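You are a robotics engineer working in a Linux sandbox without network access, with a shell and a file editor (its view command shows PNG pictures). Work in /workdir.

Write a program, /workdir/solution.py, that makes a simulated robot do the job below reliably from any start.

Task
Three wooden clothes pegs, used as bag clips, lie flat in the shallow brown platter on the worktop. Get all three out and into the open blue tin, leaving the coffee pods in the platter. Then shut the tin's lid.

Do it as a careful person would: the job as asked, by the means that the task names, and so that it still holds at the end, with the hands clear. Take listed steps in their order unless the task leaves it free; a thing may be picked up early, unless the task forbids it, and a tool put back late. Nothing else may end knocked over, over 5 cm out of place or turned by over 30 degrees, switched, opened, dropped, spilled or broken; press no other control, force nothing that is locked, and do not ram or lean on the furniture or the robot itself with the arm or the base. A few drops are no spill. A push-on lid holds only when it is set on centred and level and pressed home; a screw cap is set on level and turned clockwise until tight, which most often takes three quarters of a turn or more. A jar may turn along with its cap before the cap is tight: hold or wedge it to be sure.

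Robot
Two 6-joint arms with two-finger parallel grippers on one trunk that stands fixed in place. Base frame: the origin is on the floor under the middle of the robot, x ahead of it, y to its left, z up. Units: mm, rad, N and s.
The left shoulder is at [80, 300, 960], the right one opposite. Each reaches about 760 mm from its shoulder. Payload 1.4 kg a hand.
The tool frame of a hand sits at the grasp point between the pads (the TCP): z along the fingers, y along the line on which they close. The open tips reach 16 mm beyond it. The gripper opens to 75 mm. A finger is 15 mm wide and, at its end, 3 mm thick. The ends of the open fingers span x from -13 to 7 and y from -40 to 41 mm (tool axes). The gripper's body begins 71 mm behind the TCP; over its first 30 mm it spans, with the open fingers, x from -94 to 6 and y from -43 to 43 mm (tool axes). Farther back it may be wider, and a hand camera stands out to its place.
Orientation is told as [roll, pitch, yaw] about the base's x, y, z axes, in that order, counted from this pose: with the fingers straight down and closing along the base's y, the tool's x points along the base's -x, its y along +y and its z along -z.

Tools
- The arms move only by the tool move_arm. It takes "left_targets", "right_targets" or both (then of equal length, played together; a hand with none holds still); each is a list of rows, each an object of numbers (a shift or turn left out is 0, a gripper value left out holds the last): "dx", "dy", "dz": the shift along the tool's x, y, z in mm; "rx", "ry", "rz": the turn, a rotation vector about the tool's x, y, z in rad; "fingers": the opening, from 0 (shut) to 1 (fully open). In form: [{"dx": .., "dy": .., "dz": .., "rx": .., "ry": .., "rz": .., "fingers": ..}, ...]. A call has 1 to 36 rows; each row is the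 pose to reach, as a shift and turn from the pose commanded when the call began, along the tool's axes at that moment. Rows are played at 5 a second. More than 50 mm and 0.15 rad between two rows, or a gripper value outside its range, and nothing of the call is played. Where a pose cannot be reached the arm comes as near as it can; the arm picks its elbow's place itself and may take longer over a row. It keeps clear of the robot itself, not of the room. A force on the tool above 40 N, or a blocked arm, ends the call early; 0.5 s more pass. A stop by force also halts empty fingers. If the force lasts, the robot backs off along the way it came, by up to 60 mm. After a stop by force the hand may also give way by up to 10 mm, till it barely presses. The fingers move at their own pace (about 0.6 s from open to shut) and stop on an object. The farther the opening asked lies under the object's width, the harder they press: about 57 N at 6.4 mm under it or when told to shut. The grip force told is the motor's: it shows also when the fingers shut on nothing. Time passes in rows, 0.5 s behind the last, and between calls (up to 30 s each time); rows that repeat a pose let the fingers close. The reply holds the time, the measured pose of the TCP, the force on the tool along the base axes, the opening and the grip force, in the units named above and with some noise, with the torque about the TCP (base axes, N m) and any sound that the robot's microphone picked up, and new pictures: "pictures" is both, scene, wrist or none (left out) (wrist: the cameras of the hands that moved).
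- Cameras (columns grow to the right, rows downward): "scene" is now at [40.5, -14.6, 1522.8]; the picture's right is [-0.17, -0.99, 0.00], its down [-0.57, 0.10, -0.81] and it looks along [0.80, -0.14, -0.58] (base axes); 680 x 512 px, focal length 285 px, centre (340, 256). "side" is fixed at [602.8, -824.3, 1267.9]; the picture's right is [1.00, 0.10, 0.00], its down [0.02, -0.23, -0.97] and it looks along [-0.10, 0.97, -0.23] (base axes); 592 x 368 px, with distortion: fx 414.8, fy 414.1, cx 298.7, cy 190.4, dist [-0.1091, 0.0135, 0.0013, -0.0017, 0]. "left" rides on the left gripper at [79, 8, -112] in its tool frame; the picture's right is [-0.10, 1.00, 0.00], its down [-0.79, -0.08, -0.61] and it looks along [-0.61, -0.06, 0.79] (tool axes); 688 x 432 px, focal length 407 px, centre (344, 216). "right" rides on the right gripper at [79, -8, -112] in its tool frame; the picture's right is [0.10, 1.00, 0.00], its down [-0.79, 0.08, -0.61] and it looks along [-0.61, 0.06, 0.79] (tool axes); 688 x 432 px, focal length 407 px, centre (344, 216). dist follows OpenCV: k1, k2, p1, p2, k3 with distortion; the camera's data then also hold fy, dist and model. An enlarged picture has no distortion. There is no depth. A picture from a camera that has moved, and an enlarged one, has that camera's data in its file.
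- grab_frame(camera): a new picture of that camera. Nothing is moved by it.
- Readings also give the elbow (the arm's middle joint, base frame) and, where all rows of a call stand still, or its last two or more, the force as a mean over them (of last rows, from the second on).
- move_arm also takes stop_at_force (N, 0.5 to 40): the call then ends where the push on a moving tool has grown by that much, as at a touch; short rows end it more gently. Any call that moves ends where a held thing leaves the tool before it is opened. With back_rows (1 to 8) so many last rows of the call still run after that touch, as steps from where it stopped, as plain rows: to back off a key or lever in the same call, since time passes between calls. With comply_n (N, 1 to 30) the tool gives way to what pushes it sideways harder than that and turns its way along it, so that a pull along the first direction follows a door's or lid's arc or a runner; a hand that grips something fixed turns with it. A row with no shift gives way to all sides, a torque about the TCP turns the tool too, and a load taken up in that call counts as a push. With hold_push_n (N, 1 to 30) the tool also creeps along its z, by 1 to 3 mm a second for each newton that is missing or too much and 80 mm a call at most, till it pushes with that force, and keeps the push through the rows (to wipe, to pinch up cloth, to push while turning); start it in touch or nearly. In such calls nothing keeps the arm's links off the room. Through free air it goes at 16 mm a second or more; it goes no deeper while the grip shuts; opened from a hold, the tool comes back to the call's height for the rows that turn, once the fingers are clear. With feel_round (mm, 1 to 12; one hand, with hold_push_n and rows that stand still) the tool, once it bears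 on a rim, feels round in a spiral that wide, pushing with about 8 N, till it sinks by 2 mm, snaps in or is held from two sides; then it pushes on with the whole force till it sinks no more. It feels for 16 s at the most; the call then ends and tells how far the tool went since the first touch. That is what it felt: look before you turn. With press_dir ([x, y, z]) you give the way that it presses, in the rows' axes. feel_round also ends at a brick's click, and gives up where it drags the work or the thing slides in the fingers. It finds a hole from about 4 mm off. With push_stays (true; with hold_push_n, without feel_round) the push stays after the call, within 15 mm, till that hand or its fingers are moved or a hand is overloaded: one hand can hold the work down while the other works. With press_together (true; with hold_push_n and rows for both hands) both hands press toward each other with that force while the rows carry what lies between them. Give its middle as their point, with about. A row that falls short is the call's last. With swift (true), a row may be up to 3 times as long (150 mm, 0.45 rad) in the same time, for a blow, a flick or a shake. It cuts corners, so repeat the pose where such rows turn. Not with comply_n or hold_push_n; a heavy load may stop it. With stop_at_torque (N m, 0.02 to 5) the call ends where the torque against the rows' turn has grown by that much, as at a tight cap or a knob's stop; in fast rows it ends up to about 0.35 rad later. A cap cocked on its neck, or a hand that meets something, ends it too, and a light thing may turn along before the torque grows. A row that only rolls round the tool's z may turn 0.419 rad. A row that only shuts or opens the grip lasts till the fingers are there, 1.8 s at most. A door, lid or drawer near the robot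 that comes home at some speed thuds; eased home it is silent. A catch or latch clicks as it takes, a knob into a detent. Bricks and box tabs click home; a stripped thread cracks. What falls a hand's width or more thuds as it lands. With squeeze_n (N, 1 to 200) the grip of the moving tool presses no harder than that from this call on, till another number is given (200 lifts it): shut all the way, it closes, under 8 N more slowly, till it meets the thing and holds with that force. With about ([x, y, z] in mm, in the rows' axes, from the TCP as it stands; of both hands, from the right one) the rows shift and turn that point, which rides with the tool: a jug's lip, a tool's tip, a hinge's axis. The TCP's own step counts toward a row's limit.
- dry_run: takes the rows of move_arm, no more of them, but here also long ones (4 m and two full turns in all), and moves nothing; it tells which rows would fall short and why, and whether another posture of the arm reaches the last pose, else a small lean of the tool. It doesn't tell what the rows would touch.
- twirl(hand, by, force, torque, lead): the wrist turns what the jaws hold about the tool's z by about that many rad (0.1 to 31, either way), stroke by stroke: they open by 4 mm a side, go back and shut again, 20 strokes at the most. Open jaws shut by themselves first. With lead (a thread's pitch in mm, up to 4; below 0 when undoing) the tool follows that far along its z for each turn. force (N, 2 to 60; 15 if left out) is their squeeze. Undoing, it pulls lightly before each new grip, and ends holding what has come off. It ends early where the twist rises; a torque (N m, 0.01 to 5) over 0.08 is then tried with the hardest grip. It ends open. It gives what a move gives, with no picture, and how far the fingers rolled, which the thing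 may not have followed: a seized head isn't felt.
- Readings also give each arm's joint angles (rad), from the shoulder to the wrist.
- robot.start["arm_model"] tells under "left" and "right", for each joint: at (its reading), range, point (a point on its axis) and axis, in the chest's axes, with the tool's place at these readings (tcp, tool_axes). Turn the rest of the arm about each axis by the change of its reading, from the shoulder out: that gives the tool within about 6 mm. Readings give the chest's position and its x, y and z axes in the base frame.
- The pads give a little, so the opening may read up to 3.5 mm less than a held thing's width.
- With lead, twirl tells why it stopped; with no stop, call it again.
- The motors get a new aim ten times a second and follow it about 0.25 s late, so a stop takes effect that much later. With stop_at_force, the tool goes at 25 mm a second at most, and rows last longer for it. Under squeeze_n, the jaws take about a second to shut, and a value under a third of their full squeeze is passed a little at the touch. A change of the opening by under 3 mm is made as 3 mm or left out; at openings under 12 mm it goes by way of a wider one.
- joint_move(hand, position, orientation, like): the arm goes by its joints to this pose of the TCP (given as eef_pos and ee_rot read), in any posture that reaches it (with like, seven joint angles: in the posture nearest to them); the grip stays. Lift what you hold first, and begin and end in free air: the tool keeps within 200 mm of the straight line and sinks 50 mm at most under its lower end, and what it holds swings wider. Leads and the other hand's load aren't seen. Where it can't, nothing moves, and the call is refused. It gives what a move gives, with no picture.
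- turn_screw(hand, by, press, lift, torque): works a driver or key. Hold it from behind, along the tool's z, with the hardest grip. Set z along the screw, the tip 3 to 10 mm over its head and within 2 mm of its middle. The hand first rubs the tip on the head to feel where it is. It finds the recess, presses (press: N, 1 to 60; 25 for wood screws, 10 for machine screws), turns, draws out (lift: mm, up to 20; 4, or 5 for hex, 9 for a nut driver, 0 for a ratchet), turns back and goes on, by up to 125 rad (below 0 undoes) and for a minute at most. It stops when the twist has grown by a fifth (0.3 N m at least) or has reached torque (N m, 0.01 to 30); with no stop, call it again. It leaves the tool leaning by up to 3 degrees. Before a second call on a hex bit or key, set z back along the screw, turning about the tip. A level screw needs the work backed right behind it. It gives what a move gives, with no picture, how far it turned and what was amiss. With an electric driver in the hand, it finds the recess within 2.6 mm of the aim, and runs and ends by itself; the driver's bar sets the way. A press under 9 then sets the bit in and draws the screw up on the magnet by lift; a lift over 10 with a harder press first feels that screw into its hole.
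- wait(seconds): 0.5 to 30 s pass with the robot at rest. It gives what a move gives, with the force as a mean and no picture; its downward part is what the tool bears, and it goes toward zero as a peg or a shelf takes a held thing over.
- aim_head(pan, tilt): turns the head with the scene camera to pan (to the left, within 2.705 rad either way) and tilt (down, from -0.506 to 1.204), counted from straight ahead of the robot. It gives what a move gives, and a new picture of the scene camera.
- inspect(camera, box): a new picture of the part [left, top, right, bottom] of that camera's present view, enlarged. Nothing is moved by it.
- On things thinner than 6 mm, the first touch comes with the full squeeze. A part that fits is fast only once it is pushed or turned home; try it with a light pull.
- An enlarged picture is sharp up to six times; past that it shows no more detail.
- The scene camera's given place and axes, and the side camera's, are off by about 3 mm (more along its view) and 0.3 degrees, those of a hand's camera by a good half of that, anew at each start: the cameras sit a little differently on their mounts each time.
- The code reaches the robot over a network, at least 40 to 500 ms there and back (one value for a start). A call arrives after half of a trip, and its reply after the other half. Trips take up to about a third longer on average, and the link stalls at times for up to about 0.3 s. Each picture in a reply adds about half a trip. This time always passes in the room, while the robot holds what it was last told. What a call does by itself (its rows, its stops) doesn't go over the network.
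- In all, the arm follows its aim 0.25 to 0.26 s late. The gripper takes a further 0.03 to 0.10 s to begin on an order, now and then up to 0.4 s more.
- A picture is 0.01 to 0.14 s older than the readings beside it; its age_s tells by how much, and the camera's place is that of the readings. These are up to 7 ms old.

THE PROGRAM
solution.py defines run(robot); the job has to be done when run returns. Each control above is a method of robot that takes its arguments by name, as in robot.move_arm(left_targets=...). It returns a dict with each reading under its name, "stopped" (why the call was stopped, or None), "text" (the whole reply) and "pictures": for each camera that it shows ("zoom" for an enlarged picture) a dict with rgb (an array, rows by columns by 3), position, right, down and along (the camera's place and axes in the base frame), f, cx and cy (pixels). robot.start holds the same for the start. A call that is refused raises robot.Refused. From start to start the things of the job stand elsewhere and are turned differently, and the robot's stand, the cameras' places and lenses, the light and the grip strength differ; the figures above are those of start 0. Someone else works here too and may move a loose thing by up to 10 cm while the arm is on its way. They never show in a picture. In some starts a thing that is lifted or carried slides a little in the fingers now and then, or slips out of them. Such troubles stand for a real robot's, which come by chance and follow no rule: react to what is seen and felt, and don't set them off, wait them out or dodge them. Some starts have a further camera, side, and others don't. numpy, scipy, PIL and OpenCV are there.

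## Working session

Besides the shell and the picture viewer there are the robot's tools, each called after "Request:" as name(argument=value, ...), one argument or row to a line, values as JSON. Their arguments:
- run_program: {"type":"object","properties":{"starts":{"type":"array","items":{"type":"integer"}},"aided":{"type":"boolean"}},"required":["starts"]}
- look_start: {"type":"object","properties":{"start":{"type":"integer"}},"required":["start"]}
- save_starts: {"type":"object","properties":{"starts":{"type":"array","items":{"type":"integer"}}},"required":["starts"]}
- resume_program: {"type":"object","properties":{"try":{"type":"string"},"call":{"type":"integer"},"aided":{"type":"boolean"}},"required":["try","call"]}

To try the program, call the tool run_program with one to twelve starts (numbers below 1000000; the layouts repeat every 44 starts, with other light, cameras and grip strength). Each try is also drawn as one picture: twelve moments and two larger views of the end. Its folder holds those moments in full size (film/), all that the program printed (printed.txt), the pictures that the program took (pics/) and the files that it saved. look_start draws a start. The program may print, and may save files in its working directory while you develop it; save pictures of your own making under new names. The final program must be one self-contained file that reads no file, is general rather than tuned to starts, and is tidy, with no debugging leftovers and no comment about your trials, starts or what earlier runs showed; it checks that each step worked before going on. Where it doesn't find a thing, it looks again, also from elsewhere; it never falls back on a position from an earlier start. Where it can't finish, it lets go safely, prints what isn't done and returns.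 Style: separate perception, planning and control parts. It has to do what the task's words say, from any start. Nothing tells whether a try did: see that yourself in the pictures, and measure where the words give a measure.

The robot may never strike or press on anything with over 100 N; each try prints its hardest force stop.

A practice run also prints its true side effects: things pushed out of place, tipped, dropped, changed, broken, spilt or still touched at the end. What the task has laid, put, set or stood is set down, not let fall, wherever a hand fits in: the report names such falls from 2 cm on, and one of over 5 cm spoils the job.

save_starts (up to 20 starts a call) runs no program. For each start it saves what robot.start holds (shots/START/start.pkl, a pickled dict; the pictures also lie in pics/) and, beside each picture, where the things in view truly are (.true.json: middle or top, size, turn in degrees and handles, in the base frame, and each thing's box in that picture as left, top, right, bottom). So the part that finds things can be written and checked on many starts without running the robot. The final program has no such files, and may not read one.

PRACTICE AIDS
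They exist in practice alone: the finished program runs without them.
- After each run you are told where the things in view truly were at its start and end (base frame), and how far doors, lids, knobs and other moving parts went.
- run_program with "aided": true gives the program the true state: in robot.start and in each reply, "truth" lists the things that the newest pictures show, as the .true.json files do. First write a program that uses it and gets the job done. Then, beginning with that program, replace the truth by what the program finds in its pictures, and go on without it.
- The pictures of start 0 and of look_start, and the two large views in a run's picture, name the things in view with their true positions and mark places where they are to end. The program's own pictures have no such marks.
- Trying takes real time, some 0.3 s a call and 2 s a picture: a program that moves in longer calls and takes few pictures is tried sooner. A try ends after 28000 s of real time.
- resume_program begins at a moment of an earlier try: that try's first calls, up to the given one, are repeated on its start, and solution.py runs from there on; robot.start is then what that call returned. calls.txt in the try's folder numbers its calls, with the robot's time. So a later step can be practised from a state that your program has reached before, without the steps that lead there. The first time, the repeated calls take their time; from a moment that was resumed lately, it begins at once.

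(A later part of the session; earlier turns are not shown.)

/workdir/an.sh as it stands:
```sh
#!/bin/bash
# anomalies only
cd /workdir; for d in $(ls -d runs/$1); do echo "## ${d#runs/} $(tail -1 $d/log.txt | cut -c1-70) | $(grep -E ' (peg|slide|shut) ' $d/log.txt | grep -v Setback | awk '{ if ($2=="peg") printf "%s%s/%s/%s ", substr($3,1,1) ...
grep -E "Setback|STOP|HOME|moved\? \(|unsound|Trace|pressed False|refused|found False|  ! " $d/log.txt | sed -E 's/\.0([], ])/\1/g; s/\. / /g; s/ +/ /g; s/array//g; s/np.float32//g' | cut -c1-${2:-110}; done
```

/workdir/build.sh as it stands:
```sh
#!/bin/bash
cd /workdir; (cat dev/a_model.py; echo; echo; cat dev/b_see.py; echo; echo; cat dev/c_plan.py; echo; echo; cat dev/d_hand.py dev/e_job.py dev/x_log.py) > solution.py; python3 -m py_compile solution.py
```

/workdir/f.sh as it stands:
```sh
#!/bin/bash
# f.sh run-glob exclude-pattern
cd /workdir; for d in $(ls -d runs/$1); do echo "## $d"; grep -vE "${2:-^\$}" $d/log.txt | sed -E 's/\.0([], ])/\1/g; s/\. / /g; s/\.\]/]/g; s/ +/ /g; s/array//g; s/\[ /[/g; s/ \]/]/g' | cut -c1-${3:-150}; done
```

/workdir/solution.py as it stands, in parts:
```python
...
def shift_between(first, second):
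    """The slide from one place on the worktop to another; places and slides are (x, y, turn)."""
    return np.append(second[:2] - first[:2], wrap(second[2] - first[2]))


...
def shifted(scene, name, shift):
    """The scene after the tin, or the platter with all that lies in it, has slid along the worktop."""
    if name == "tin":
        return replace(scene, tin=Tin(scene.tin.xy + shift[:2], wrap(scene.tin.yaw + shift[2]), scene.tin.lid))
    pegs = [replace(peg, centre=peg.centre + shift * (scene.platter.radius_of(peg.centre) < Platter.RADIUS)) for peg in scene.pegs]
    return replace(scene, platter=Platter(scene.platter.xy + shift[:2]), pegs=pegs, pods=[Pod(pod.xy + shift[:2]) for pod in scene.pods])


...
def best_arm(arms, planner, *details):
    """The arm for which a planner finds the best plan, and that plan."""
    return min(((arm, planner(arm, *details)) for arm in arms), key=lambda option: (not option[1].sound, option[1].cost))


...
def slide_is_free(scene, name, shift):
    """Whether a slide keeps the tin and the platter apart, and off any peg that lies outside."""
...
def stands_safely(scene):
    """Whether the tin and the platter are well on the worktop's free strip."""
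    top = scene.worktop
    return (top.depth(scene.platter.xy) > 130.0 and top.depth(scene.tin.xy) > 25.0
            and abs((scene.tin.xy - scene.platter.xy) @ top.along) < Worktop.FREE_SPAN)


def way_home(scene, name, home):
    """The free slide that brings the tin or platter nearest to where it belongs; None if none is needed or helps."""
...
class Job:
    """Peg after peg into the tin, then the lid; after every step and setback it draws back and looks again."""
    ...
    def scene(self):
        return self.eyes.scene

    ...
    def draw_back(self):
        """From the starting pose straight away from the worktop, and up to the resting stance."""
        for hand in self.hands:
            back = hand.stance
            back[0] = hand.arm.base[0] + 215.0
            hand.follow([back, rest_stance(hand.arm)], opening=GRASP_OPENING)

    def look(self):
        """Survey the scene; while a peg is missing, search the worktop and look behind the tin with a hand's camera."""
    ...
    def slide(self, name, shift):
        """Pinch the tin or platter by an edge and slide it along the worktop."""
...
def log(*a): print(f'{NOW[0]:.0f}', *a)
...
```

Request:
run_program(
  starts=[140,135,143,144,145,146,147,148,149,150,151,154],
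  aided=false,
)

```text
start 140: the program ran to its end; ended at 603 s after 491 calls; force stops 0; side effects: none; picture: runs/040_start140/film.png
truly, at the start (base frame, mm): clothes peg middle [755.0, 45.0, 891.0], turned 0.0 degrees; soda tin middle [591.0, 23.0, 937.0], turned 71.0 degrees; clothes peg middle [752.0, 5.0, 891.0], turned 0.0 degrees; clothes peg middle [784.0, -48.0, 891.0], turned 8.0 degrees; soda tin lid middle [534.0, 43.0, 1040.0], turned to 105.0 degrees (shut 0.0, open 105.0); sink left door middle [575.0, -328.0, 494.0], turned to 0.0 degrees (shut 0.0, open 105.0); baking cupboard door middle [575.0, 362.0, 494.0], turned to 0.0 degrees (shut 0.0, open 105.0)
truly, at the end (base frame, mm): clothes peg middle [622.0, 16.0, 889.0], turned 75.0 degrees; soda tin middle [594.0, 19.0, 937.0], turned 74.0 degrees; clothes peg middle [592.0, 19.0, 889.0], turned 58.0 degrees; clothes peg middle [593.0, 33.0, 899.0], turned 17.0 degrees; soda tin lid middle [595.0, 19.0, 1000.0], turned to -0.0 degrees (shut 0.0, open 105.0)
truly, parts that move: soda tin lid turns from 0 (shut) to 105 (open) degrees: 105 at the start, -0 to 105 on the way, -0 at the end; sink left door turns from 0 (shut) to 105 (open) degrees: 0 at the start, 0 to 0 on the way, 0 at the end; baking cupboard door turns from 0 (shut) to 105 (open) degrees: 0 at the start, 0 to 0 on the way, 0 at the end; pod machine lid turns from 0 (shut) to 100 (open) degrees: -0 at the start, -0 to -0 on the way, -0 at the end; cutlery drawer slides from 0 (shut) to 368 (open) mm: 0 at the start, 0 to 0 on the way, 0 at the end; coffee maker switch turns from -10 (shut) to 10 (open) degrees: -10 at the start, -10 to -10 on the way, -10 at the end

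start 135: the program ran to its end; ended at 405 s after 366 calls; force stops 0; side effects: none; picture: runs/040_start135/film.png
truly, at the start (base frame, mm): clothes peg middle [605.0, -55.0, 891.0], turned 0.0 degrees; soda tin middle [467.0, 142.0, 937.0], turned -48.0 degrees; clothes peg middle [602.0, -95.0, 891.0], turned 0.0 degrees; clothes peg middle [634.0, -148.0, 891.0], turned 8.0 degrees; soda tin lid middle [512.0, 182.0, 1040.0], turned to 105.0 degrees (shut 0.0, open 105.0); cutlery drawer middle [600.0, -88.0, 728.0], slid to 0.0 (shut 0.0, open 368.0); baking cupboard door middle [425.0, 262.0, 494.0], turned to 0.0 degrees (shut 0.0, open 105.0); platter middle [660.0, -80.0, 899.0], turned 0.0 degrees; sink left door middle [425.0, -428.0, 494.0], turned to 0.0 degrees (shut 0.0, open 105.0); coffee jug middle [701.0, 362.0, 1010.0], turned 150.0 degrees; coffee pod middle [700.0, -100.0, 897.0], turned 0.0 degrees; coffee pod middle [671.0, -50.0, 897.0], turned 0.0 degrees; coffee pad middle [700.0, 500.0, 899.0], turned 0.0 degrees
truly, at the end (base frame, mm): clothes peg middle [469.0, 147.0, 900.0], turned -112.0 degrees; soda tin middle [467.0, 141.0, 937.0], turned -48.0 degrees; clothes peg middle [469.0, 145.0, 889.0], turned -39.0 degrees; clothes peg middle [474.0, 132.0, 908.0], turned -55.0 degrees; soda tin lid middle [466.0, 140.0, 1000.0], turned to -0.0 degrees (shut 0.0, open 105.0)
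truly, parts that move: soda tin lid turns from 0 (shut) to 105 (open) degrees: 105 at the start, -0 to 105 on the way, -0 at the end; cutlery drawer slides from 0 (shut) to 368 (open) mm: 0 at the start, 0 to 0 on the way, 0 at the end; baking cupboard door turns from 0 (shut) to 105 (open) degrees: 0 at the start, 0 to 0 on the way, 0 at the end; sink left door turns from 0 (shut) to 105 (open) degrees: 0 at the start, 0 to 0 on the way, 0 at the end; coffee maker switch turns from -10 (shut) to 10 (open) degrees: -10 at the start, -10 to -10 on the way, -10 at the end; pod machine lid turns from 0 (shut) to 100 (open) degrees: -0 at the start, -0 to -0 on the way, -0 at the end; pod coffee machine cup key slides from 0 (shut) to 3 (open) mm: -0 at the start, -0 to -0 on the way, -0 at the end; kettle lid turns from 0 (shut) to 82 (open) degrees: -0 at the start, -0 to -0 on the way, -0 at the end

start 143: the program ran to its end; ended at 411 s after 364 calls; force stops 0; side effects: none; picture: runs/040_start143/film.png
truly, at the start (base frame, mm): clothes peg middle [605.0, 95.0, 891.0], turned 0.0 degrees; soda tin middle [419.0, 227.0, 937.0], turned 75.0 degrees; clothes peg middle [602.0, 55.0, 891.0], turned 0.0 degrees; clothes peg middle [634.0, 2.0, 891.0], turned 8.0 degrees; soda tin lid middle [360.0, 242.0, 1040.0], turned to 105.0 degrees (shut 0.0, open 105.0); sink left door middle [425.0, -278.0, 494.0], turned to 0.0 degrees (shut 0.0, open 105.0); baking cupboard door middle [425.0, 412.0, 494.0], turned to 0.0 degrees (shut 0.0, open 105.0)
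truly, at the end (base frame, mm): clothes peg middle [415.0, 227.0, 889.0], turned 77.0 degrees; soda tin middle [421.0, 230.0, 937.0], turned 76.0 degrees; clothes peg middle [421.0, 233.0, 899.0], turned -105.0 degrees; clothes peg middle [434.0, 230.0, 890.0], turned -103.0 degrees; soda tin lid middle [422.0, 229.0, 1000.0], turned to -0.0 degrees (shut 0.0, open 105.0); coffee maker switch middle [646.0, 460.0, 898.0], turned to -10.0 degrees (shut -10.0, open 10.0)
truly, parts that move: soda tin lid turns from 0 (shut) to 105 (open) degrees: 105 at the start, -0 to 105 on the way, -0 at the end; sink left door turns from 0 (shut) to 105 (open) degrees: 0 at the start, 0 to 0 on the way, 0 at the end; baking cupboard door turns from 0 (shut) to 105 (open) degrees: 0 at the start, 0 to 0 on the way, 0 at the end; coffee maker switch turns from -10 (shut) to 10 (open) degrees: -10 at the start, -10 to -10 on the way, -10 at the end; pod machine lid turns from 0 (shut) to 100 (open) degrees: -0 at the start, -0 to -0 on the way, -0 at the end; cutlery drawer slides from 0 (shut) to 368 (open) mm: 0 at the start, 0 to 0 on the way, 0 at the end; pod coffee machine cup key slides from 0 (shut) to 3 (open) mm: -0 at the start, -0 to -0 on the way, -0 at the end; kettle lid turns from 0 (shut) to 82 (open) degrees: -0 at the start, -0 to -0 on the way, -0 at the end

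start 144: the program ran to its end; ended at 339 s after 329 calls; force stops 0; side effects: none; picture: runs/040_start144/film.png
truly, at the start (base frame, mm): clothes peg middle [605.0, -5.0, 891.0], turned 0.0 degrees; soda tin middle [459.0, 224.0, 937.0], turned -4.0 degrees; clothes peg middle [602.0, -45.0, 891.0], turned 0.0 degrees; clothes peg middle [634.0, -98.0, 891.0], turned 8.0 degrees; soda tin lid middle [463.0, 285.0, 1040.0], turned to 105.0 degrees (shut 0.0, open 105.0); sink left door middle [425.0, -378.0, 494.0], turned to 0.0 degrees (shut 0.0, open 105.0); baking cupboard door middle [425.0, 312.0, 494.0], turned to 0.0 degrees (shut 0.0, open 105.0); cutlery drawer middle [600.0, -38.0, 728.0], slid to 0.0 (shut 0.0, open 368.0); platter middle [660.0, -30.0, 899.0], turned 0.0 degrees; coffee pod middle [671.0, 0.0, 897.0], turned 0.0 degrees
truly, at the end (base frame, mm): clothes peg middle [455.0, 278.0, 889.0], turned -11.0 degrees; soda tin middle [455.0, 276.0, 937.0], turned -10.0 degrees; clothes peg middle [445.0, 264.0, 889.0], turned -12.0 degrees; clothes peg middle [462.0, 276.0, 899.0], turned -8.0 degrees; soda tin lid middle [455.0, 274.0, 1000.0], turned to -0.0 degrees (shut 0.0, open 105.0); coffee maker switch middle [646.0, 360.0, 898.0], turned to -10.0 degrees (shut -10.0, open 10.0)
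truly, parts that move: soda tin lid turns from 0 (shut) to 105 (open) degrees: 105 at the start, -0 to 105 on the way, -0 at the end; sink left door turns from 0 (shut) to 105 (open) degrees: 0 at the start, 0 to 0 on the way, 0 at the end; baking cupboard door turns from 0 (shut) to 105 (open) degrees: 0 at the start, 0 to 0 on the way, 0 at the end; cutlery drawer slides from 0 (shut) to 368 (open) mm: 0 at the start, 0 to 0 on the way, 0 at the end; coffee maker switch turns from -10 (shut) to 10 (open) degrees: -10 at the start, -10 to -10 on the way, -10 at the end; pod machine lid turns from 0 (shut) to 100 (open) degrees: -0 at the start, -0 to -0 on the way, -0 at the end; pod coffee machine cup key slides from 0 (shut) to 3 (open) mm: -0 at the start, -0 to -0 on the way, -0 at the end; kettle lid turns from 0 (shut) to 82 (open) degrees: -0 at the start, -0 to -0 on the way, -0 at the end

start 145: the program ran to its end; ended at 426 s after 306 calls; force stops 0; side effects: none; picture: runs/040_start145/film.png
truly, at the start (base frame, mm): clothes peg middle [805.0, -105.0, 891.0], turned 0.0 degrees; soda tin middle [629.0, 82.0, 937.0], turned -133.0 degrees; clothes peg middle [802.0, -145.0, 891.0], turned 0.0 degrees; clothes peg middle [834.0, -198.0, 891.0], turned 8.0 degrees; soda tin lid middle [673.0, 40.0, 1040.0], turned to 105.0 degrees (shut 0.0, open 105.0); coffee maker switch middle [846.0, 260.0, 898.0], turned to -10.0 degrees (shut -10.0, open 10.0)
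truly, at the end (base frame, mm): clothes peg middle [628.0, 66.0, 897.0], turned -178.0 degrees; soda tin middle [630.0, 84.0, 937.0], turned -133.0 degrees; clothes peg middle [634.0, 92.0, 889.0], turned -54.0 degrees; clothes peg middle [636.0, 92.0, 908.0], turned 131.0 degrees; soda tin lid middle [629.0, 85.0, 1000.0], turned to -0.0 degrees (shut 0.0, open 105.0)
truly, parts that move: soda tin lid turns from 0 (shut) to 105 (open) degrees: 105 at the start, -0 to 105 on the way, -0 at the end; coffee maker switch turns from -10 (shut) to 10 (open) degrees: -10 at the start, -10 to -10 on the way, -10 at the end; cutlery drawer slides from 0 (shut) to 368 (open) mm: 0 at the start, 0 to 0 on the way, 0 at the end; pod machine lid turns from 0 (shut) to 100 (open) degrees: -0 at the start, -0 to -0 on the way, -0 at the end

start 146: the program ran to its end; ended at 417 s after 312 calls; force stops 0; side effects: none; picture: runs/040_start146/film.png
truly, at the start (base frame, mm): clothes peg middle [605.0, -5.0, 891.0], turned 0.0 degrees; soda tin middle [499.0, 178.0, 937.0], turned 86.0 degrees; clothes peg middle [602.0, -45.0, 891.0], turned 0.0 degrees; clothes peg middle [634.0, -98.0, 891.0], turned 8.0 degrees; soda tin lid middle [438.0, 182.0, 1040.0], turned to 105.0 degrees (shut 0.0, open 105.0); coffee maker switch middle [646.0, 360.0, 898.0], turned to -10.0 degrees (shut -10.0, open 10.0); sink left door middle [425.0, -378.0, 494.0], turned to 0.0 degrees (shut 0.0, open 105.0); baking cupboard door middle [425.0, 312.0, 494.0], turned to 0.0 degrees (shut 0.0, open 105.0); cutlery drawer middle [600.0, -38.0, 728.0], slid to 0.0 (shut 0.0, open 368.0); coffee jug middle [701.0, 412.0, 1010.0], turned 150.0 degrees; platter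 middle [660.0, -30.0, 899.0], turned 0.0 degrees
truly, at the end (base frame, mm): clothes peg middle [478.0, 181.0, 890.0], turned -92.0 degrees; soda tin middle [499.0, 173.0, 937.0], turned 88.0 degrees; clothes peg middle [504.0, 181.0, 889.0], turned -91.0 degrees; clothes peg middle [524.0, 164.0, 890.0], turned -95.0 degrees; soda tin lid middle [500.0, 173.0, 1000.0], turned to -0.0 degrees (shut 0.0, open 105.0); coffee maker switch middle [646.0, 360.0, 898.0], turned to -10.0 degrees (shut -10.0, open 10.0)
truly, parts that move: soda tin lid turns from 0 (shut) to 105 (open) degrees: 105 at the start, -0 to 105 on the way, -0 at the end; coffee maker switch turns from -10 (shut) to 10 (open) degrees: -10 at the start, -10 to -10 on the way, -10 at the end; sink left door turns from 0 (shut) to 105 (open) degrees: 0 at the start, 0 to 0 on the way, 0 at the end; baking cupboard door turns from 0 (shut) to 105 (open) degrees: 0 at the start, 0 to 0 on the way, 0 at the end; cutlery drawer slides from 0 (shut) to 368 (open) mm: 0 at the start, 0 to 0 on the way, 0 at the end; pod machine lid turns from 0 (shut) to 100 (open) degrees: -0 at the start, -0 to -0 on the way, -0 at the end; pod coffee machine cup key slides from 0 (shut) to 3 (open) mm: -0 at the start, -0 to -0 on the way, -0 at the end; kettle lid turns from 0 (shut) to 82 (open) degrees: -0 at the start, -0 to -0 on the way, -0 at the end

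start 147: the program ran to its end; ended at 438 s after 374 calls; force stops 0; side effects: none; picture: runs/040_start147/film.png
truly, at the start (base frame, mm): clothes peg middle [605.0, -5.0, 891.0], turned 0.0 degrees; soda tin middle [455.0, 190.0, 937.0], turned 9.0 degrees; clothes peg middle [602.0, -45.0, 891.0], turned 0.0 degrees; clothes peg middle [634.0, -98.0, 891.0], turned 8.0 degrees; soda tin lid middle [446.0, 250.0, 1040.0], turned to 105.0 degrees (shut 0.0, open 105.0); coffee maker switch middle [646.0, 360.0, 898.0], turned to -10.0 degrees (shut -10.0, open 10.0); baking cupboard door middle [425.0, 312.0, 494.0], turned to 0.0 degrees (shut 0.0, open 105.0); sink left door middle [425.0, -378.0, 494.0], turned to 0.0 degrees (shut 0.0, open 105.0); cutlery drawer middle [600.0, -38.0, 728.0], slid to 0.0 (shut 0.0, open 368.0); coffee jug middle [701.0, 412.0, 1010.0], turned 150.0 degrees; platter middle [660.0, -30.0, 899.0], turned 0.0 degrees
truly, at the end (base frame, mm): clothes peg middle [456.0, 208.0, 890.0], turned 5.0 degrees; soda tin middle [456.0, 189.0, 937.0], turned 8.0 degrees; clothes peg middle [449.0, 187.0, 889.0], turned 7.0 degrees; clothes peg middle [456.0, 186.0, 899.0], turned 15.0 degrees; soda tin lid middle [456.0, 188.0, 1000.0], turned to -0.0 degrees (shut 0.0, open 105.0); coffee maker switch middle [646.0, 360.0, 898.0], turned to -10.0 degrees (shut -10.0, open 10.0)
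truly, parts that move: soda tin lid turns from 0 (shut) to 105 (open) degrees: 105 at the start, -0 to 105 on the way, -0 at the end; coffee maker switch turns from -10 (shut) to 10 (open) degrees: -10 at the start, -10 to -10 on the way, -10 at the end; baking cupboard door turns from 0 (shut) to 105 (open) degrees: 0 at the start, 0 to 0 on the way, 0 at the end; sink left door turns from 0 (shut) to 105 (open) degrees: 0 at the start, 0 to 0 on the way, 0 at the end; cutlery drawer slides from 0 (shut) to 368 (open) mm: 0 at the start, 0 to 0 on the way, 0 at the end; pod machine lid turns from 0 (shut) to 100 (open) degrees: -0 at the start, -0 to -0 on the way, -0 at the end; pod coffee machine cup key slides from 0 (shut) to 3 (open) mm: -0 at the start, -0 to -0 on the way, -0 at the end

start 148: the program ran to its end; ended at 402 s after 329 calls; force stops 0; side effects: none; picture: runs/040_start148/film.png
truly, at the start (base frame, mm): clothes peg middle [705.0, -105.0, 891.0], turned 0.0 degrees; soda tin middle [532.0, -82.0, 937.0], turned 9.0 degrees; clothes peg middle [702.0, -145.0, 891.0], turned 0.0 degrees; clothes peg middle [734.0, -198.0, 891.0], turned 8.0 degrees; soda tin lid middle [522.0, -22.0, 1040.0], turned to 105.0 degrees (shut 0.0, open 105.0); coffee maker switch middle [746.0, 260.0, 898.0], turned to -10.0 degrees (shut -10.0, open 10.0); cutlery drawer middle [700.0, -138.0, 728.0], slid to 0.0 (shut 0.0, open 368.0); platter middle [760.0, -130.0, 899.0], turned 0.0 degrees; baking cupboard door middle [525.0, 212.0, 494.0], turned to 0.0 degrees (shut 0.0, open 105.0); coffee pod middle [771.0, -100.0, 897.0], turned 0.0 degrees; coffee pad middle [800.0, 450.0, 899.0], turned 0.0 degrees; coffee jug middle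 [801.0, 312.0, 1010.0], turned 150.0 degrees; coffee pod middle [800.0, -150.0, 897.0], turned 0.0 degrees; sink left door middle [525.0, -478.0, 494.0], turned to 0.0 degrees (shut 0.0, open 105.0)
truly, at the end (base frame, mm): clothes peg middle [537.0, -97.0, 889.0], turned 25.0 degrees; soda tin middle [535.0, -83.0, 937.0], turned 10.0 degrees; clothes peg middle [525.0, -72.0, 889.0], turned 21.0 degrees; clothes peg middle [522.0, -59.0, 890.0], turned 24.0 degrees; soda tin lid middle [535.0, -84.0, 1000.0], turned to -0.0 degrees (shut 0.0, open 105.0)
truly, parts that move: soda tin lid turns from 0 (shut) to 105 (open) degrees: 105 at the start, -0 to 105 on the way, -0 at the end; coffee maker switch turns from -10 (shut) to 10 (open) degrees: -10 at the start, -10 to -10 on the way, -10 at the end; cutlery drawer slides from 0 (shut) to 368 (open) mm: 0 at the start, 0 to 0 on the way, 0 at the end; baking cupboard door turns from 0 (shut) to 105 (open) degrees: 0 at the start, 0 to 0 on the way, 0 at the end; sink left door turns from 0 (shut) to 105 (open) degrees: 0 at the start, 0 to 0 on the way, 0 at the end; pod machine lid turns from 0 (shut) to 100 (open) degrees: -0 at the start, -0 to -0 on the way, -0 at the end; pod coffee machine cup key slides from 0 (shut) to 3 (open) mm: -0 at the start, -0 to -0 on the way, -0 at the end; kettle lid turns from 0 (shut) to 82 (open) degrees: -0 at the start, -0 to -0 on the way, -0 at the end

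start 149: the program ran to its end; ended at 360 s after 275 calls; force stops 0; side effects: none; picture: runs/040_start149/film.png
truly, at the start (base frame, mm): clothes peg middle [705.0, -105.0, 891.0], turned 0.0 degrees; soda tin middle [539.0, 110.0, 937.0], turned 32.0 degrees; clothes peg middle [702.0, -145.0, 891.0], turned 0.0 degrees; clothes peg middle [734.0, -198.0, 891.0], turned 8.0 degrees; soda tin lid middle [507.0, 162.0, 1040.0], turned to 105.0 degrees (shut 0.0, open 105.0); cutlery drawer middle [700.0, -138.0, 728.0], slid to 0.0 (shut 0.0, open 368.0); platter middle [760.0, -130.0, 899.0], turned 0.0 degrees; baking cupboard door middle [525.0, 212.0, 494.0], turned to 0.0 degrees (shut 0.0, open 105.0); coffee pod middle [771.0, -100.0, 897.0], turned 0.0 degrees; coffee pad middle [800.0, 450.0, 899.0], turned 0.0 degrees; coffee jug middle [801.0, 312.0, 1010.0], turned 150.0 degrees; coffee pod middle [800.0, -150.0, 897.0], turned 0.0 degrees; sink left door middle [525.0, -478.0, 494.0], turned to 0.0 degrees (shut 0.0, open 105.0)
truly, at the end (base frame, mm): clothes peg middle [551.0, 93.0, 889.0], turned 53.0 degrees; soda tin middle [541.0, 109.0, 937.0], turned 32.0 degrees; clothes peg middle [551.0, 120.0, 897.0], turned -24.0 degrees; clothes peg middle [525.0, 99.0, 896.0], turned -41.0 degrees; soda tin lid middle [541.0, 108.0, 1000.0], turned to -0.0 degrees (shut 0.0, open 105.0)
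truly, parts that move: soda tin lid turns from 0 (shut) to 105 (open) degrees: 105 at the start, -0 to 105 on the way, -0 at the end; cutlery drawer slides from 0 (shut) to 368 (open) mm: 0 at the start, 0 to 0 on the way, 0 at the end; baking cupboard door turns from 0 (shut) to 105 (open) degrees: 0 at the start, 0 to 0 on the way, 0 at the end; sink left door turns from 0 (shut) to 105 (open) degrees: 0 at the start, 0 to 0 on the way, 0 at the end; coffee maker switch turns from -10 (shut) to 10 (open) degrees: -10 at the start, -10 to -10 on the way, -10 at the end; pod machine lid turns from 0 (shut) to 100 (open) degrees: -0 at the start, -0 to -0 on the way, -0 at the end; pod coffee machine cup key slides from 0 (shut) to 3 (open) mm: -0 at the start, -0 to -0 on the way, -0 at the end; kettle lid turns from 0 (shut) to 82 (open) degrees: -0 at the start, -0 to -0 on the way, -0 at the end

start 150: the program ran to its end; ended at 402 s after 346 calls; force stops 0; side effects: none; picture: runs/040_start150/film.png
truly, at the start (base frame, mm): clothes peg middle [605.0, 95.0, 891.0], turned 0.0 degrees; soda tin middle [440.0, 205.0, 937.0], turned 107.0 degrees; clothes peg middle [602.0, 55.0, 891.0], turned 0.0 degrees; clothes peg middle [634.0, 2.0, 891.0], turned 8.0 degrees; soda tin lid middle [382.0, 187.0, 1040.0], turned to 105.0 degrees (shut 0.0, open 105.0); sink left door middle [425.0, -278.0, 494.0], turned to 0.0 degrees (shut 0.0, open 105.0); baking cupboard door middle [425.0, 412.0, 494.0], turned to 0.0 degrees (shut 0.0, open 105.0)
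truly, at the end (base frame, mm): clothes peg middle [440.0, 205.0, 889.0], turned -85.0 degrees; soda tin middle [441.0, 205.0, 937.0], turned 107.0 degrees; clothes peg middle [459.0, 215.0, 889.0], turned -74.0 degrees; clothes peg middle [425.0, 202.0, 890.0], turned -83.0 degrees; soda tin lid middle [443.0, 206.0, 1000.0], turned to -0.0 degrees (shut 0.0, open 105.0)
truly, parts that move: soda tin lid turns from 0 (shut) to 105 (open) degrees: 105 at the start, -0 to 105 on the way, -0 at the end; sink left door turns from 0 (shut) to 105 (open) degrees: 0 at the start, 0 to 0 on the way, 0 at the end; baking cupboard door turns from 0 (shut) to 105 (open) degrees: 0 at the start, 0 to 0 on the way, 0 at the end; coffee maker switch turns from -10 (shut) to 10 (open) degrees: -10 at the start, -10 to -10 on the way, -10 at the end; pod machine lid turns from 0 (shut) to 100 (open) degrees: -0 at the start, -0 to -0 on the way, -0 at the end; cutlery drawer slides from 0 (shut) to 368 (open) mm: 0 at the start, 0 to 0 on the way, 0 at the end; kettle lid turns from 0 (shut) to 82 (open) degrees: -0 at the start, -0 to -0 on the way, -0 at the end; pod coffee machine cup key slides from 0 (shut) to 3 (open) mm: -0 at the start, -0 to -0 on the way, -0 at the end

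start 151: the program ran to its end; ended at 473 s after 355 calls; force stops 0; side effects: none; picture: runs/040_start151/film.png
truly, at the start (base frame, mm): clothes peg middle [605.0, -5.0, 891.0], turned 0.0 degrees; soda tin middle [436.0, 158.0, 937.0], turned -139.0 degrees; clothes peg middle [602.0, -45.0, 891.0], turned 0.0 degrees; clothes peg middle [634.0, -98.0, 891.0], turned 8.0 degrees; soda tin lid middle [476.0, 112.0, 1040.0], turned to 105.0 degrees (shut 0.0, open 105.0); coffee maker switch middle [646.0, 360.0, 898.0], turned to -10.0 degrees (shut -10.0, open 10.0); baking cupboard door middle [425.0, 312.0, 494.0], turned to 0.0 degrees (shut 0.0, open 105.0); sink left door middle [425.0, -378.0, 494.0], turned to 0.0 degrees (shut 0.0, open 105.0); cutlery drawer middle [600.0, -38.0, 728.0], slid to 0.0 (shut 0.0, open 368.0); coffee jug middle [701.0, 412.0, 1010.0], turned 150.0 degrees; platter middle [660.0, -30.0, 899.0], turned 0.0 degrees
truly, at the end (base frame, mm): clothes peg middle [421.0, 165.0, 889.0], turned 56.0 degrees; soda tin middle [436.0, 159.0, 937.0], turned -139.0 degrees; clothes peg middle [447.0, 136.0, 889.0], turned 34.0 degrees; clothes peg middle [432.0, 155.0, 890.0], turned 54.0 degrees; soda tin lid middle [435.0, 160.0, 1000.0], turned to -0.0 degrees (shut 0.0, open 105.0); coffee maker switch middle [646.0, 360.0, 898.0], turned to -10.0 degrees (shut -10.0, open 10.0)
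truly, parts that move: soda tin lid turns from 0 (shut) to 105 (open) degrees: 105 at the start, -0 to 105 on the way, -0 at the end; coffee maker switch turns from -10 (shut) to 10 (open) degrees: -10 at the start, -10 to -10 on the way, -10 at the end; baking cupboard door turns from 0 (shut) to 105 (open) degrees: 0 at the start, 0 to 0 on the way, 0 at the end; sink left door turns from 0 (shut) to 105 (open) degrees: 0 at the start, 0 to 0 on the way, 0 at the end; cutlery drawer slides from 0 (shut) to 368 (open) mm: 0 at the start, 0 to 0 on the way, 0 at the end; pod machine lid turns from 0 (shut) to 100 (open) degrees: -0 at the start, -0 to -0 on the way, -0 at the end; pod coffee machine cup key slides from 0 (shut) to 3 (open) mm: -0 at the start, -0 to -0 on the way, -0 at the end; kettle lid turns from 0 (shut) to 82 (open) degrees: -0 at the start, -0 to -0 on the way, -0 at the end

start 154: the program ran to its end; ended at 740 s after 661 calls; force stops 0; side effects: none; picture: runs/040_start154/film.png
truly, at the start (base frame, mm): clothes peg middle [755.0, 45.0, 891.0], turned 0.0 degrees; soda tin middle [575.0, 40.0, 937.0], turned 108.0 degrees; clothes peg middle [752.0, 5.0, 891.0], turned 0.0 degrees; clothes peg middle [784.0, -48.0, 891.0], turned 8.0 degrees; soda tin lid middle [517.0, 21.0, 1040.0], turned to 105.0 degrees (shut 0.0, open 105.0); coffee maker switch middle [796.0, 410.0, 898.0], turned to -10.0 degrees (shut -10.0, open 10.0); sink left door middle [575.0, -328.0, 494.0], turned to 0.0 degrees (shut 0.0, open 105.0); baking cupboard door middle [575.0, 362.0, 494.0], turned to 0.0 degrees (shut 0.0, open 105.0)
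truly, at the end (base frame, mm): clothes peg middle [573.0, 47.0, 889.0], turned -77.0 degrees; soda tin middle [571.0, 47.0, 937.0], turned 105.0 degrees; clothes peg middle [600.0, 62.0, 890.0], turned -71.0 degrees; clothes peg middle [589.0, 51.0, 889.0], turned -71.0 degrees; soda tin lid middle [572.0, 47.0, 1000.0], turned to -0.0 degrees (shut 0.0, open 105.0)
truly, parts that move: soda tin lid turns from 0 (shut) to 105 (open) degrees: 105 at the start, -0 to 105 on the way, -0 at the end; coffee maker switch turns from -10 (shut) to 10 (open) degrees: -10 at the start, -10 to -10 on the way, -10 at the end; sink left door turns from 0 (shut) to 105 (open) degrees: 0 at the start, 0 to 0 on the way, 0 at the end; baking cupboard door turns from 0 (shut) to 105 (open) degrees: 0 at the start, 0 to 0 on the way, 0 at the end; pod machine lid turns from 0 (shut) to 100 (open) degrees: -0 at the start, -0 to -0 on the way, -0 at the end; cutlery drawer slides from 0 (shut) to 368 (open) mm: 0 at the start, 0 to 0 on the way, 0 at the end
```

```bash
cd /workdir && ./an.sh '040*'; ./f.sh '040_start140' 'viewpoint|found|tracked|confirm|refit|grip|opened' 130 | head -60
```

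```text
## 040_start135 The pegs are in the tin and its lid is shut. | l2/59/31 l1/59/31 r4/362/78 l285/60/31 Ll9 
259 Setback: the fingers did not get the peg
341 ! still held 11.3
## 040_start140 The pegs are in the tin and its lid is shut. | St Sp r8/302/70 r13/254/69 r9/404/112 Sp St Ll146 
420 ! 354 heard: thud
## 040_start143 The pegs are in the tin and its lid is shut. | l5/55/29 l0/124/34 l0/124/34 Ll5 
## 040_start144 The pegs are in the tin and its lid is shut. | l0/61/31 l0/64/28 l2/92/32 l79/55/30 Ll5 
31 moved? (([ 1.6, 62.8]), -1, 105) [5845, 0, 13980]
31 HOME tin [457.6 284.9 1.5]
31 Setback: the tin has been moved
## 040_start145 The pegs are in the tin and its lid is shut. | Sp r1/395/107 r1/394/106 r5/392/104 Sp Ll379 
## 040_start146 The pegs are in the tin and its lid is shut. | l3/92/32 l1/120/38 r0/415/120 Ll6 
387 ! 289 left hand out of reach, approached as far as the arm can: row 1 (row 1: joint 4 at its end (1 is at 
404 ! 302 left hand out of reach, approached as far as the arm can: row 2 (row 2: joint 4 at its end (1 is at 
405 ! 303 left hand out of reach, approached as far as the arm can: row 2 (row 2: joint 4 at its end (1 is at 
## 040_start147 The pegs are in the tin and its lid is shut. | l0/63/28 l0/73/33 l70/58/30 l2/60/31 Ll5 
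258 Setback: the peg is not where it was
## 040_start148 The pegs are in the tin and its lid is shut. | r3/145/39 r7/222/71 r129/204/40 Lr17 
## 040_start149 The pegs are in the tin and its lid is shut. | r1/388/99 r2/389/102 r5/395/106 Ll18 
## 040_start150 The pegs are in the tin and its lid is shut. | l7/56/30 l11/59/30 l94/60/30 Ll5 
## 040_start151 The pegs are in the tin and its lid is shut. | l1/72/33 l3/70/33 l56/64/32 Ll40 
## 040_start154 The pegs are in the tin and its lid is shut. | St Sp l4/253/67 l6/270/72 St Sp l17/236/62 Sp St Ll85 
412 ! 351 left hand out of reach, approached as far as the arm can: row 1 (row 1: joint 4 at its end (1 is at 
413 ! 352 left hand out of reach, approached as far as the arm can: row 1 (row 1: joint 4 at its end (1 is at 
## runs/040_start140
8 lookout left [732.6 38.6 893.8] True 45 [572.2 126.8 1109.8 0.7 0.1 1.6]
18 sight platter [-4 -0 -1] [-1 1.2 1.5] 0.52 [2506, 2502, 2508]
31 scene [590.7 22.3] 162 105 [808.3 19.6] [[751, 4], [755, 44], [790, -47]] 3 stowed 0
31 option [('tin', ([-0.7, -210 , 0])), ('platter', ([-95 , 0.3, 0]))] [('r', 16, 75), ('r', 11, 69), ('r', 5, 70)]
31 slide tin [-0.7 -210 0] right True 19 [3 1 0 0.1]
61 sight tin [-7 -10 -1] [0 0.4 0.4] 0.82 [20054, 20060, 20060]
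72 at edge [1.2 1.3 1.7]
78 pinch 7.7 [1.4 1.5 1.3]
94 slid [0.9 -0.7 -0.2]
110 scene [592 -189.3] 161 105 [810.4 19.4] [[783, -49], [762, 44], [751, 4]] 3 stowed 0
110 option [('platter', ([-95 , 0.3, 0]))] [('r', 8, 70), ('r', 9, 92), ('r', 10, 75)]
110 slide platter [-95 0.3 0] left True 0 [12 1 0 -0]
126 sight platter [-1 0 -6] [-0.9 0.7 0.7] 0.49 [3112, 3120, 3114]
143 at edge [0.4 0.1 1.1]
150 pinch 6.7 [0.6 0.3 -2.2]
158 slid [-1.6 -0.5 -1.8]
175 scene [592.2 -189.2] 161 105 [714.9 17.6] [[687, -49], [657, 5], [670, 45]] 3 stowed 0
175 peg right [657.3 4.9 891] -1 8 302 70
197 sight platter [-9 0 -2] [0.2 -0.7 0.6] 0.48 [3471, 3471, 3487]
216 touch True [-0 0.3 0.1]
233 sight tin [-6 -8 6] [0.2 -0.1 -0.2] 0.89 [27567, 27538, 27536]
233 release True 286 drop 70
248 deep [0.4 -0.5 -0.5] 11.4
267 scene [591.6 -189.1] 161 105 [711.5 16.9] [[684, -50], [658, 43]] 3 stowed 1
267 peg right [657.7 43.5 891] 0 13 254 69
282 sight platter [-9 -3 -2] [0.4 -0.9 0.5] 0.46 [2755, 2755, 2748]
298 touch True [2.4 1.4 -0.7]
317 sight tin [-7 -7 5] [0.4 -0.1 -0.7] 0.91 [31381, 31378, 31390]
317 release True 249 drop 70
331 deep [0.8 0.3 1.6] 11.4
349 scene [591.6 -189.1] 161 105 [710.6 16.9] [[684, -50]] 4 stowed 2
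349 peg right [683.7 -50.1 891] -19 9 404 112
366 sight platter [-6 0 -2] [0.3 -1 0.8] 0.45 [2282, 2281, 2283]
386 touch True [0.3 -0.3 -5.5]
404 sight tin [-10 -4 5] [0.5 -0.5 -1.6] 0.85 [33022, 33034, 33052]
404 release True 397 drop 104
418 deep [-0.5 0.5 -0.1] 11.3
420 ! 354 heard: thud
433 scene [591.6 -189.1] 161 105 [710.6 16.9] [] 3 stowed 3
433 slide platter [97.7 2.7 0] left True 0 [12 -1 0 -0]
440 sight platter [-1 0 -1] [-1.1 -0.1 0.9] 0.5 [2164, 2164, 2164]
451 at edge [0.4 -0.1 0.2]
458 pinch 6.1 [1.3 -1.3 0.3]
466 slid [-0.3 -0.5 0.3]
483 scene [591.6 -189.2] 161 105 [809.3 9.9] [] 3 stowed 3
483 slide tin [-0.9 211.4 0] right True 20 [3 1 0 0.1]
490 sight tin [-8 -7 0] [1.4 -0.1 -2.5] 0.84 [23174, 23173, 23169]
501 at edge [0.5 0.4 0.9]
508 pinch 7.4 [-0 0.2 -1.2]
523 slid [0.4 -0.2 2.6]
540 scene [593.5 18.4] 166 105 [807.3 10.1] [] 3 stowed 3
540 shut left True 146
553 sight tin [-4 -2 -1] [-0.6 1.2 1.4] 0.91 [41290, 41282, 41289]
570 touch True [1.2 0.8 7]
592 pressed True [-0 3.1 9.5] wrist [1.01, 0.67, 1.16] [108 106 39] 15 [[105 -4 2 12 2 -1 -9 13 4]]
602 scene [595.7 18.6] 165 0 [807.4 9.9] [] 3 stowed 3
The pegs are in the tin and its lid is shut.
```

```bash
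cd /workdir && ./f.sh '040_start135' 'viewpoint|found' 130 | awk '$1>=225 && $1<=360'; ./f.sh '040_start154' 'viewpoint|found' 130 | awk '$1>=330 && $1<=500'; ./f.sh '040_start146' 'viewpoint|found' 130 | awk '$1>=355'; cat dev/x_lid.py
cat > dev/x_turn.py <<'E'

def _turn_run(self):
    self.draw_back(); self.look(); sc = self.scene; top = sc.worktop
    sign = 1 if int(sc.tin.xy[0] * 7) % 2 else -1
    for shift in [np.append(top.along * a, t) for t in (0.7 * sign, -0.7 * sign) for a in (126., -126., 84., -84., 0.)]:
        if slide_is_free(sc, "tin", shift) and stands_safely(shifted(sc, "tin", shift)) and best_arm(self.arms, plan_slide, sc, "tin", shift)[1].sound:
            break
    for _ in range(4):
        try:
            before = self.scene.tin.place
            self.slide("tin", shift); self.look()
            log('RESULT asked', shift * (1, 1, 57.3), 'got', shift_between(before, self.scene.tin.place) * (1, 1, 57.3), round(np.degrees(self.scene.tin.lid)))
        except Setback as s:
            log('Setback', s); self.look()
        shift = way_home(self.scene, "tin", self.eyes.homes["tin"])
        if shift is None: break
Job.run = _turn_run
E
./build.sh; cat dev/x_turn.py >> solution.py
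```

```text
227 sight platter [-15 3 -6] [-1 -0.1 2.3] 0.45 [2826, 2826, 2816]
227 confirm 0.71 [-0.8 -0.3 0] 0.58
227 refit [-0.8 -0.3 0] 0 True 4 [-19 0.1 0.7 -0 17.6 0.7]
239 tracked 5 [1 1 7] [0 1 2] [0 -3 -8]
250 touch True [5.5 1 -6.6]
252 grip 0.0
259 tracked 5 [7 2 19] [7 2 18] [1 -1 7]
259 Setback: the fingers did not get the peg
265 scene [457.5 142] 41 105 [645 -79.8] [[612, -91]] 3 stowed 2
265 peg left [611.8 -91.2 891] -21 285 60 31
284 sight platter [-23 -2 6] [0.6 -3.3 0.2] 0.36 [1991, 1980, 1951]
284 confirm 0.32 [1.1 0.2 0] 0.65
284 refit [1.1 0.2 0] -3 False 321 [-21.6 -0.2 0.9 -0.2 32.2 0.9]
295 tracked 6 [3 3 6] [1 2 4] [2 -0 -6]
302 touch True [4.7 -3 -1.7]
304 grip 11.4
309 tracked 5 [3 5 17] [3 3 13] [-1 -2 10]
319 sight tin [-18 2 8] [1.7 -3.7 -0.1] 0.96 [42191, 42189, 42190]
319 release True 60 drop 31
337 tracked 15 [2 2 3] [1 2 2] [0 -0 -4]
337 deep [-1.1 -0.3 -0.6] 11.4
339 opened 19.4
341 ! still held 11.3
343 tracked 2 [0 2 8] [0 2 8] [1 1 -0]
344 opened 19.4
350 tracked 5 [1 2 3] [1 1 0] [-0 -1 8]
355 tracked 6 [0 1 3] [0 1 3] [-1 0 8]
343 tracked 20 [2 2 4] [1 2 4] [0 -2 -3]
343 deep [-0.3 0 0.5] 11.2
345 opened 19.1
355 tracked 11 [2 2 10] [2 1 9] [1 2 7]
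359 tracked 5 [1 3 5] [1 1 3] [-1 0 5]
366 scene [576.1 199.5] -166 105 [715.8 30.4] [[698, -38]] 4 stowed 2
366 option [('tin', ([0.1, 42 , 0])), ('platter', ([-50 , 0.2, 0]))] [('l', 18, 31)]
366 slide tin [0.1 42 0] left True 20 [4 1 0 -0.3]
381 sight tin [3 8 9] [-2.3 0.3 0.5] 0.85 [20608, 20620, 20606]
391 tracked 8 [2 1 4] [1 1 1] [-1 -3 3]
391 at edge [0.3 -0.9 -0.1]
397 pinch 7.6 [0.1 -1.2 0]
401 tracked 4 [3 5 7] [0 0 3] [2 2 8]
401 slid [-0.3 0 2.5]
412 ! 351 left hand out of reach, approached as far as the arm can: row 1 (row 1: joint 4 at its end (1 is at the shoulder); short
413 ! 352 left hand out of reach, approached as far as the arm can: row 1 (row 1: joint 4 at its end (1 is at the shoulder); short
419 scene [576.4 243.5] -167 105 [715.7 30.5] [[695, -38]] 4 stowed 2
419 option [('platter', ([-50 , 0.2, 0]))] [('l', 18, 31)]
419 slide platter [-50 0.2 0] left True 0 [12 -1 0 -0]
434 sight platter [-7 0 -14] [-0.4 2.6 -1.5] 0.34 [1358, 1357, 1357]
448 tracked 8 [1 2 7] [1 1 1] [3 -1 -1]
448 at edge [0.3 -1.2 0.7]
455 pinch 4.3 [0.6 -0.9 -2.7]
460 tracked 5 [4 3 3] [1 3 3] [-0 -5 7]
460 slid [1 2.1 -2.9]
471 tracked 5 [3 3 3] [1 1 1] [-2 0 4]
481 scene [576.4 243.5] -167 105 [669.3 45.6] [[660, -22]] 5 stowed 2
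481 peg left [660.3 -22.3 891] -2 17 236 62
494 sight platter [6 4 -18] [1.8 2.8 -0.8] 0.37 [2132, 2154, 2143]
494 confirm 0.32 [-3.2 -1 0] 0.66
494 refit [-3.2 -1 0] 0 True 12 [-2 0.1 1 -0 34.6 1]
370 sight tin [-1 -5 10] [-2.3 -2 1] 0.82 [15964, 15963, 15964]
387 ! 289 left hand out of reach, approached as far as the arm can: row 1 (row 1: joint 4 at its end (1 is at the shoulder); short
394 touch True [4.2 -0 8.9]
401 pressed True [4 1.4 6.4] wrist [0.34, 0.12, 1.19] [58 63 15] 4 [[28 3 -2 9 3 -0 -5 6 1]]
404 ! 302 left hand out of reach, approached as far as the arm can: row 2 (row 2: joint 4 at its end (1 is at the shoulder); short
405 ! 303 left hand out of reach, approached as far as the arm can: row 2 (row 2: joint 4 at its end (1 is at the shoulder); short
415 scene [503.8 173.6] 180 0 [655 -30.9] [] 3 stowed 3
The pegs are in the tin and its lid is shut.

def lid_step(self):
    self.stowed = 3
    self.look(); scene = self.scene
    log('scene', scene.tin.xy, round(np.degrees(scene.tin.yaw)), round(np.degrees(scene.tin.lid)))
    self.latched = self.latched and scene.tin.lid < 0.2
    if self.latched or self.tries["lid"] >= 3: return False
    self.shut_lid(); return True
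Job.step = lid_step
Job.STEPS = 6
```

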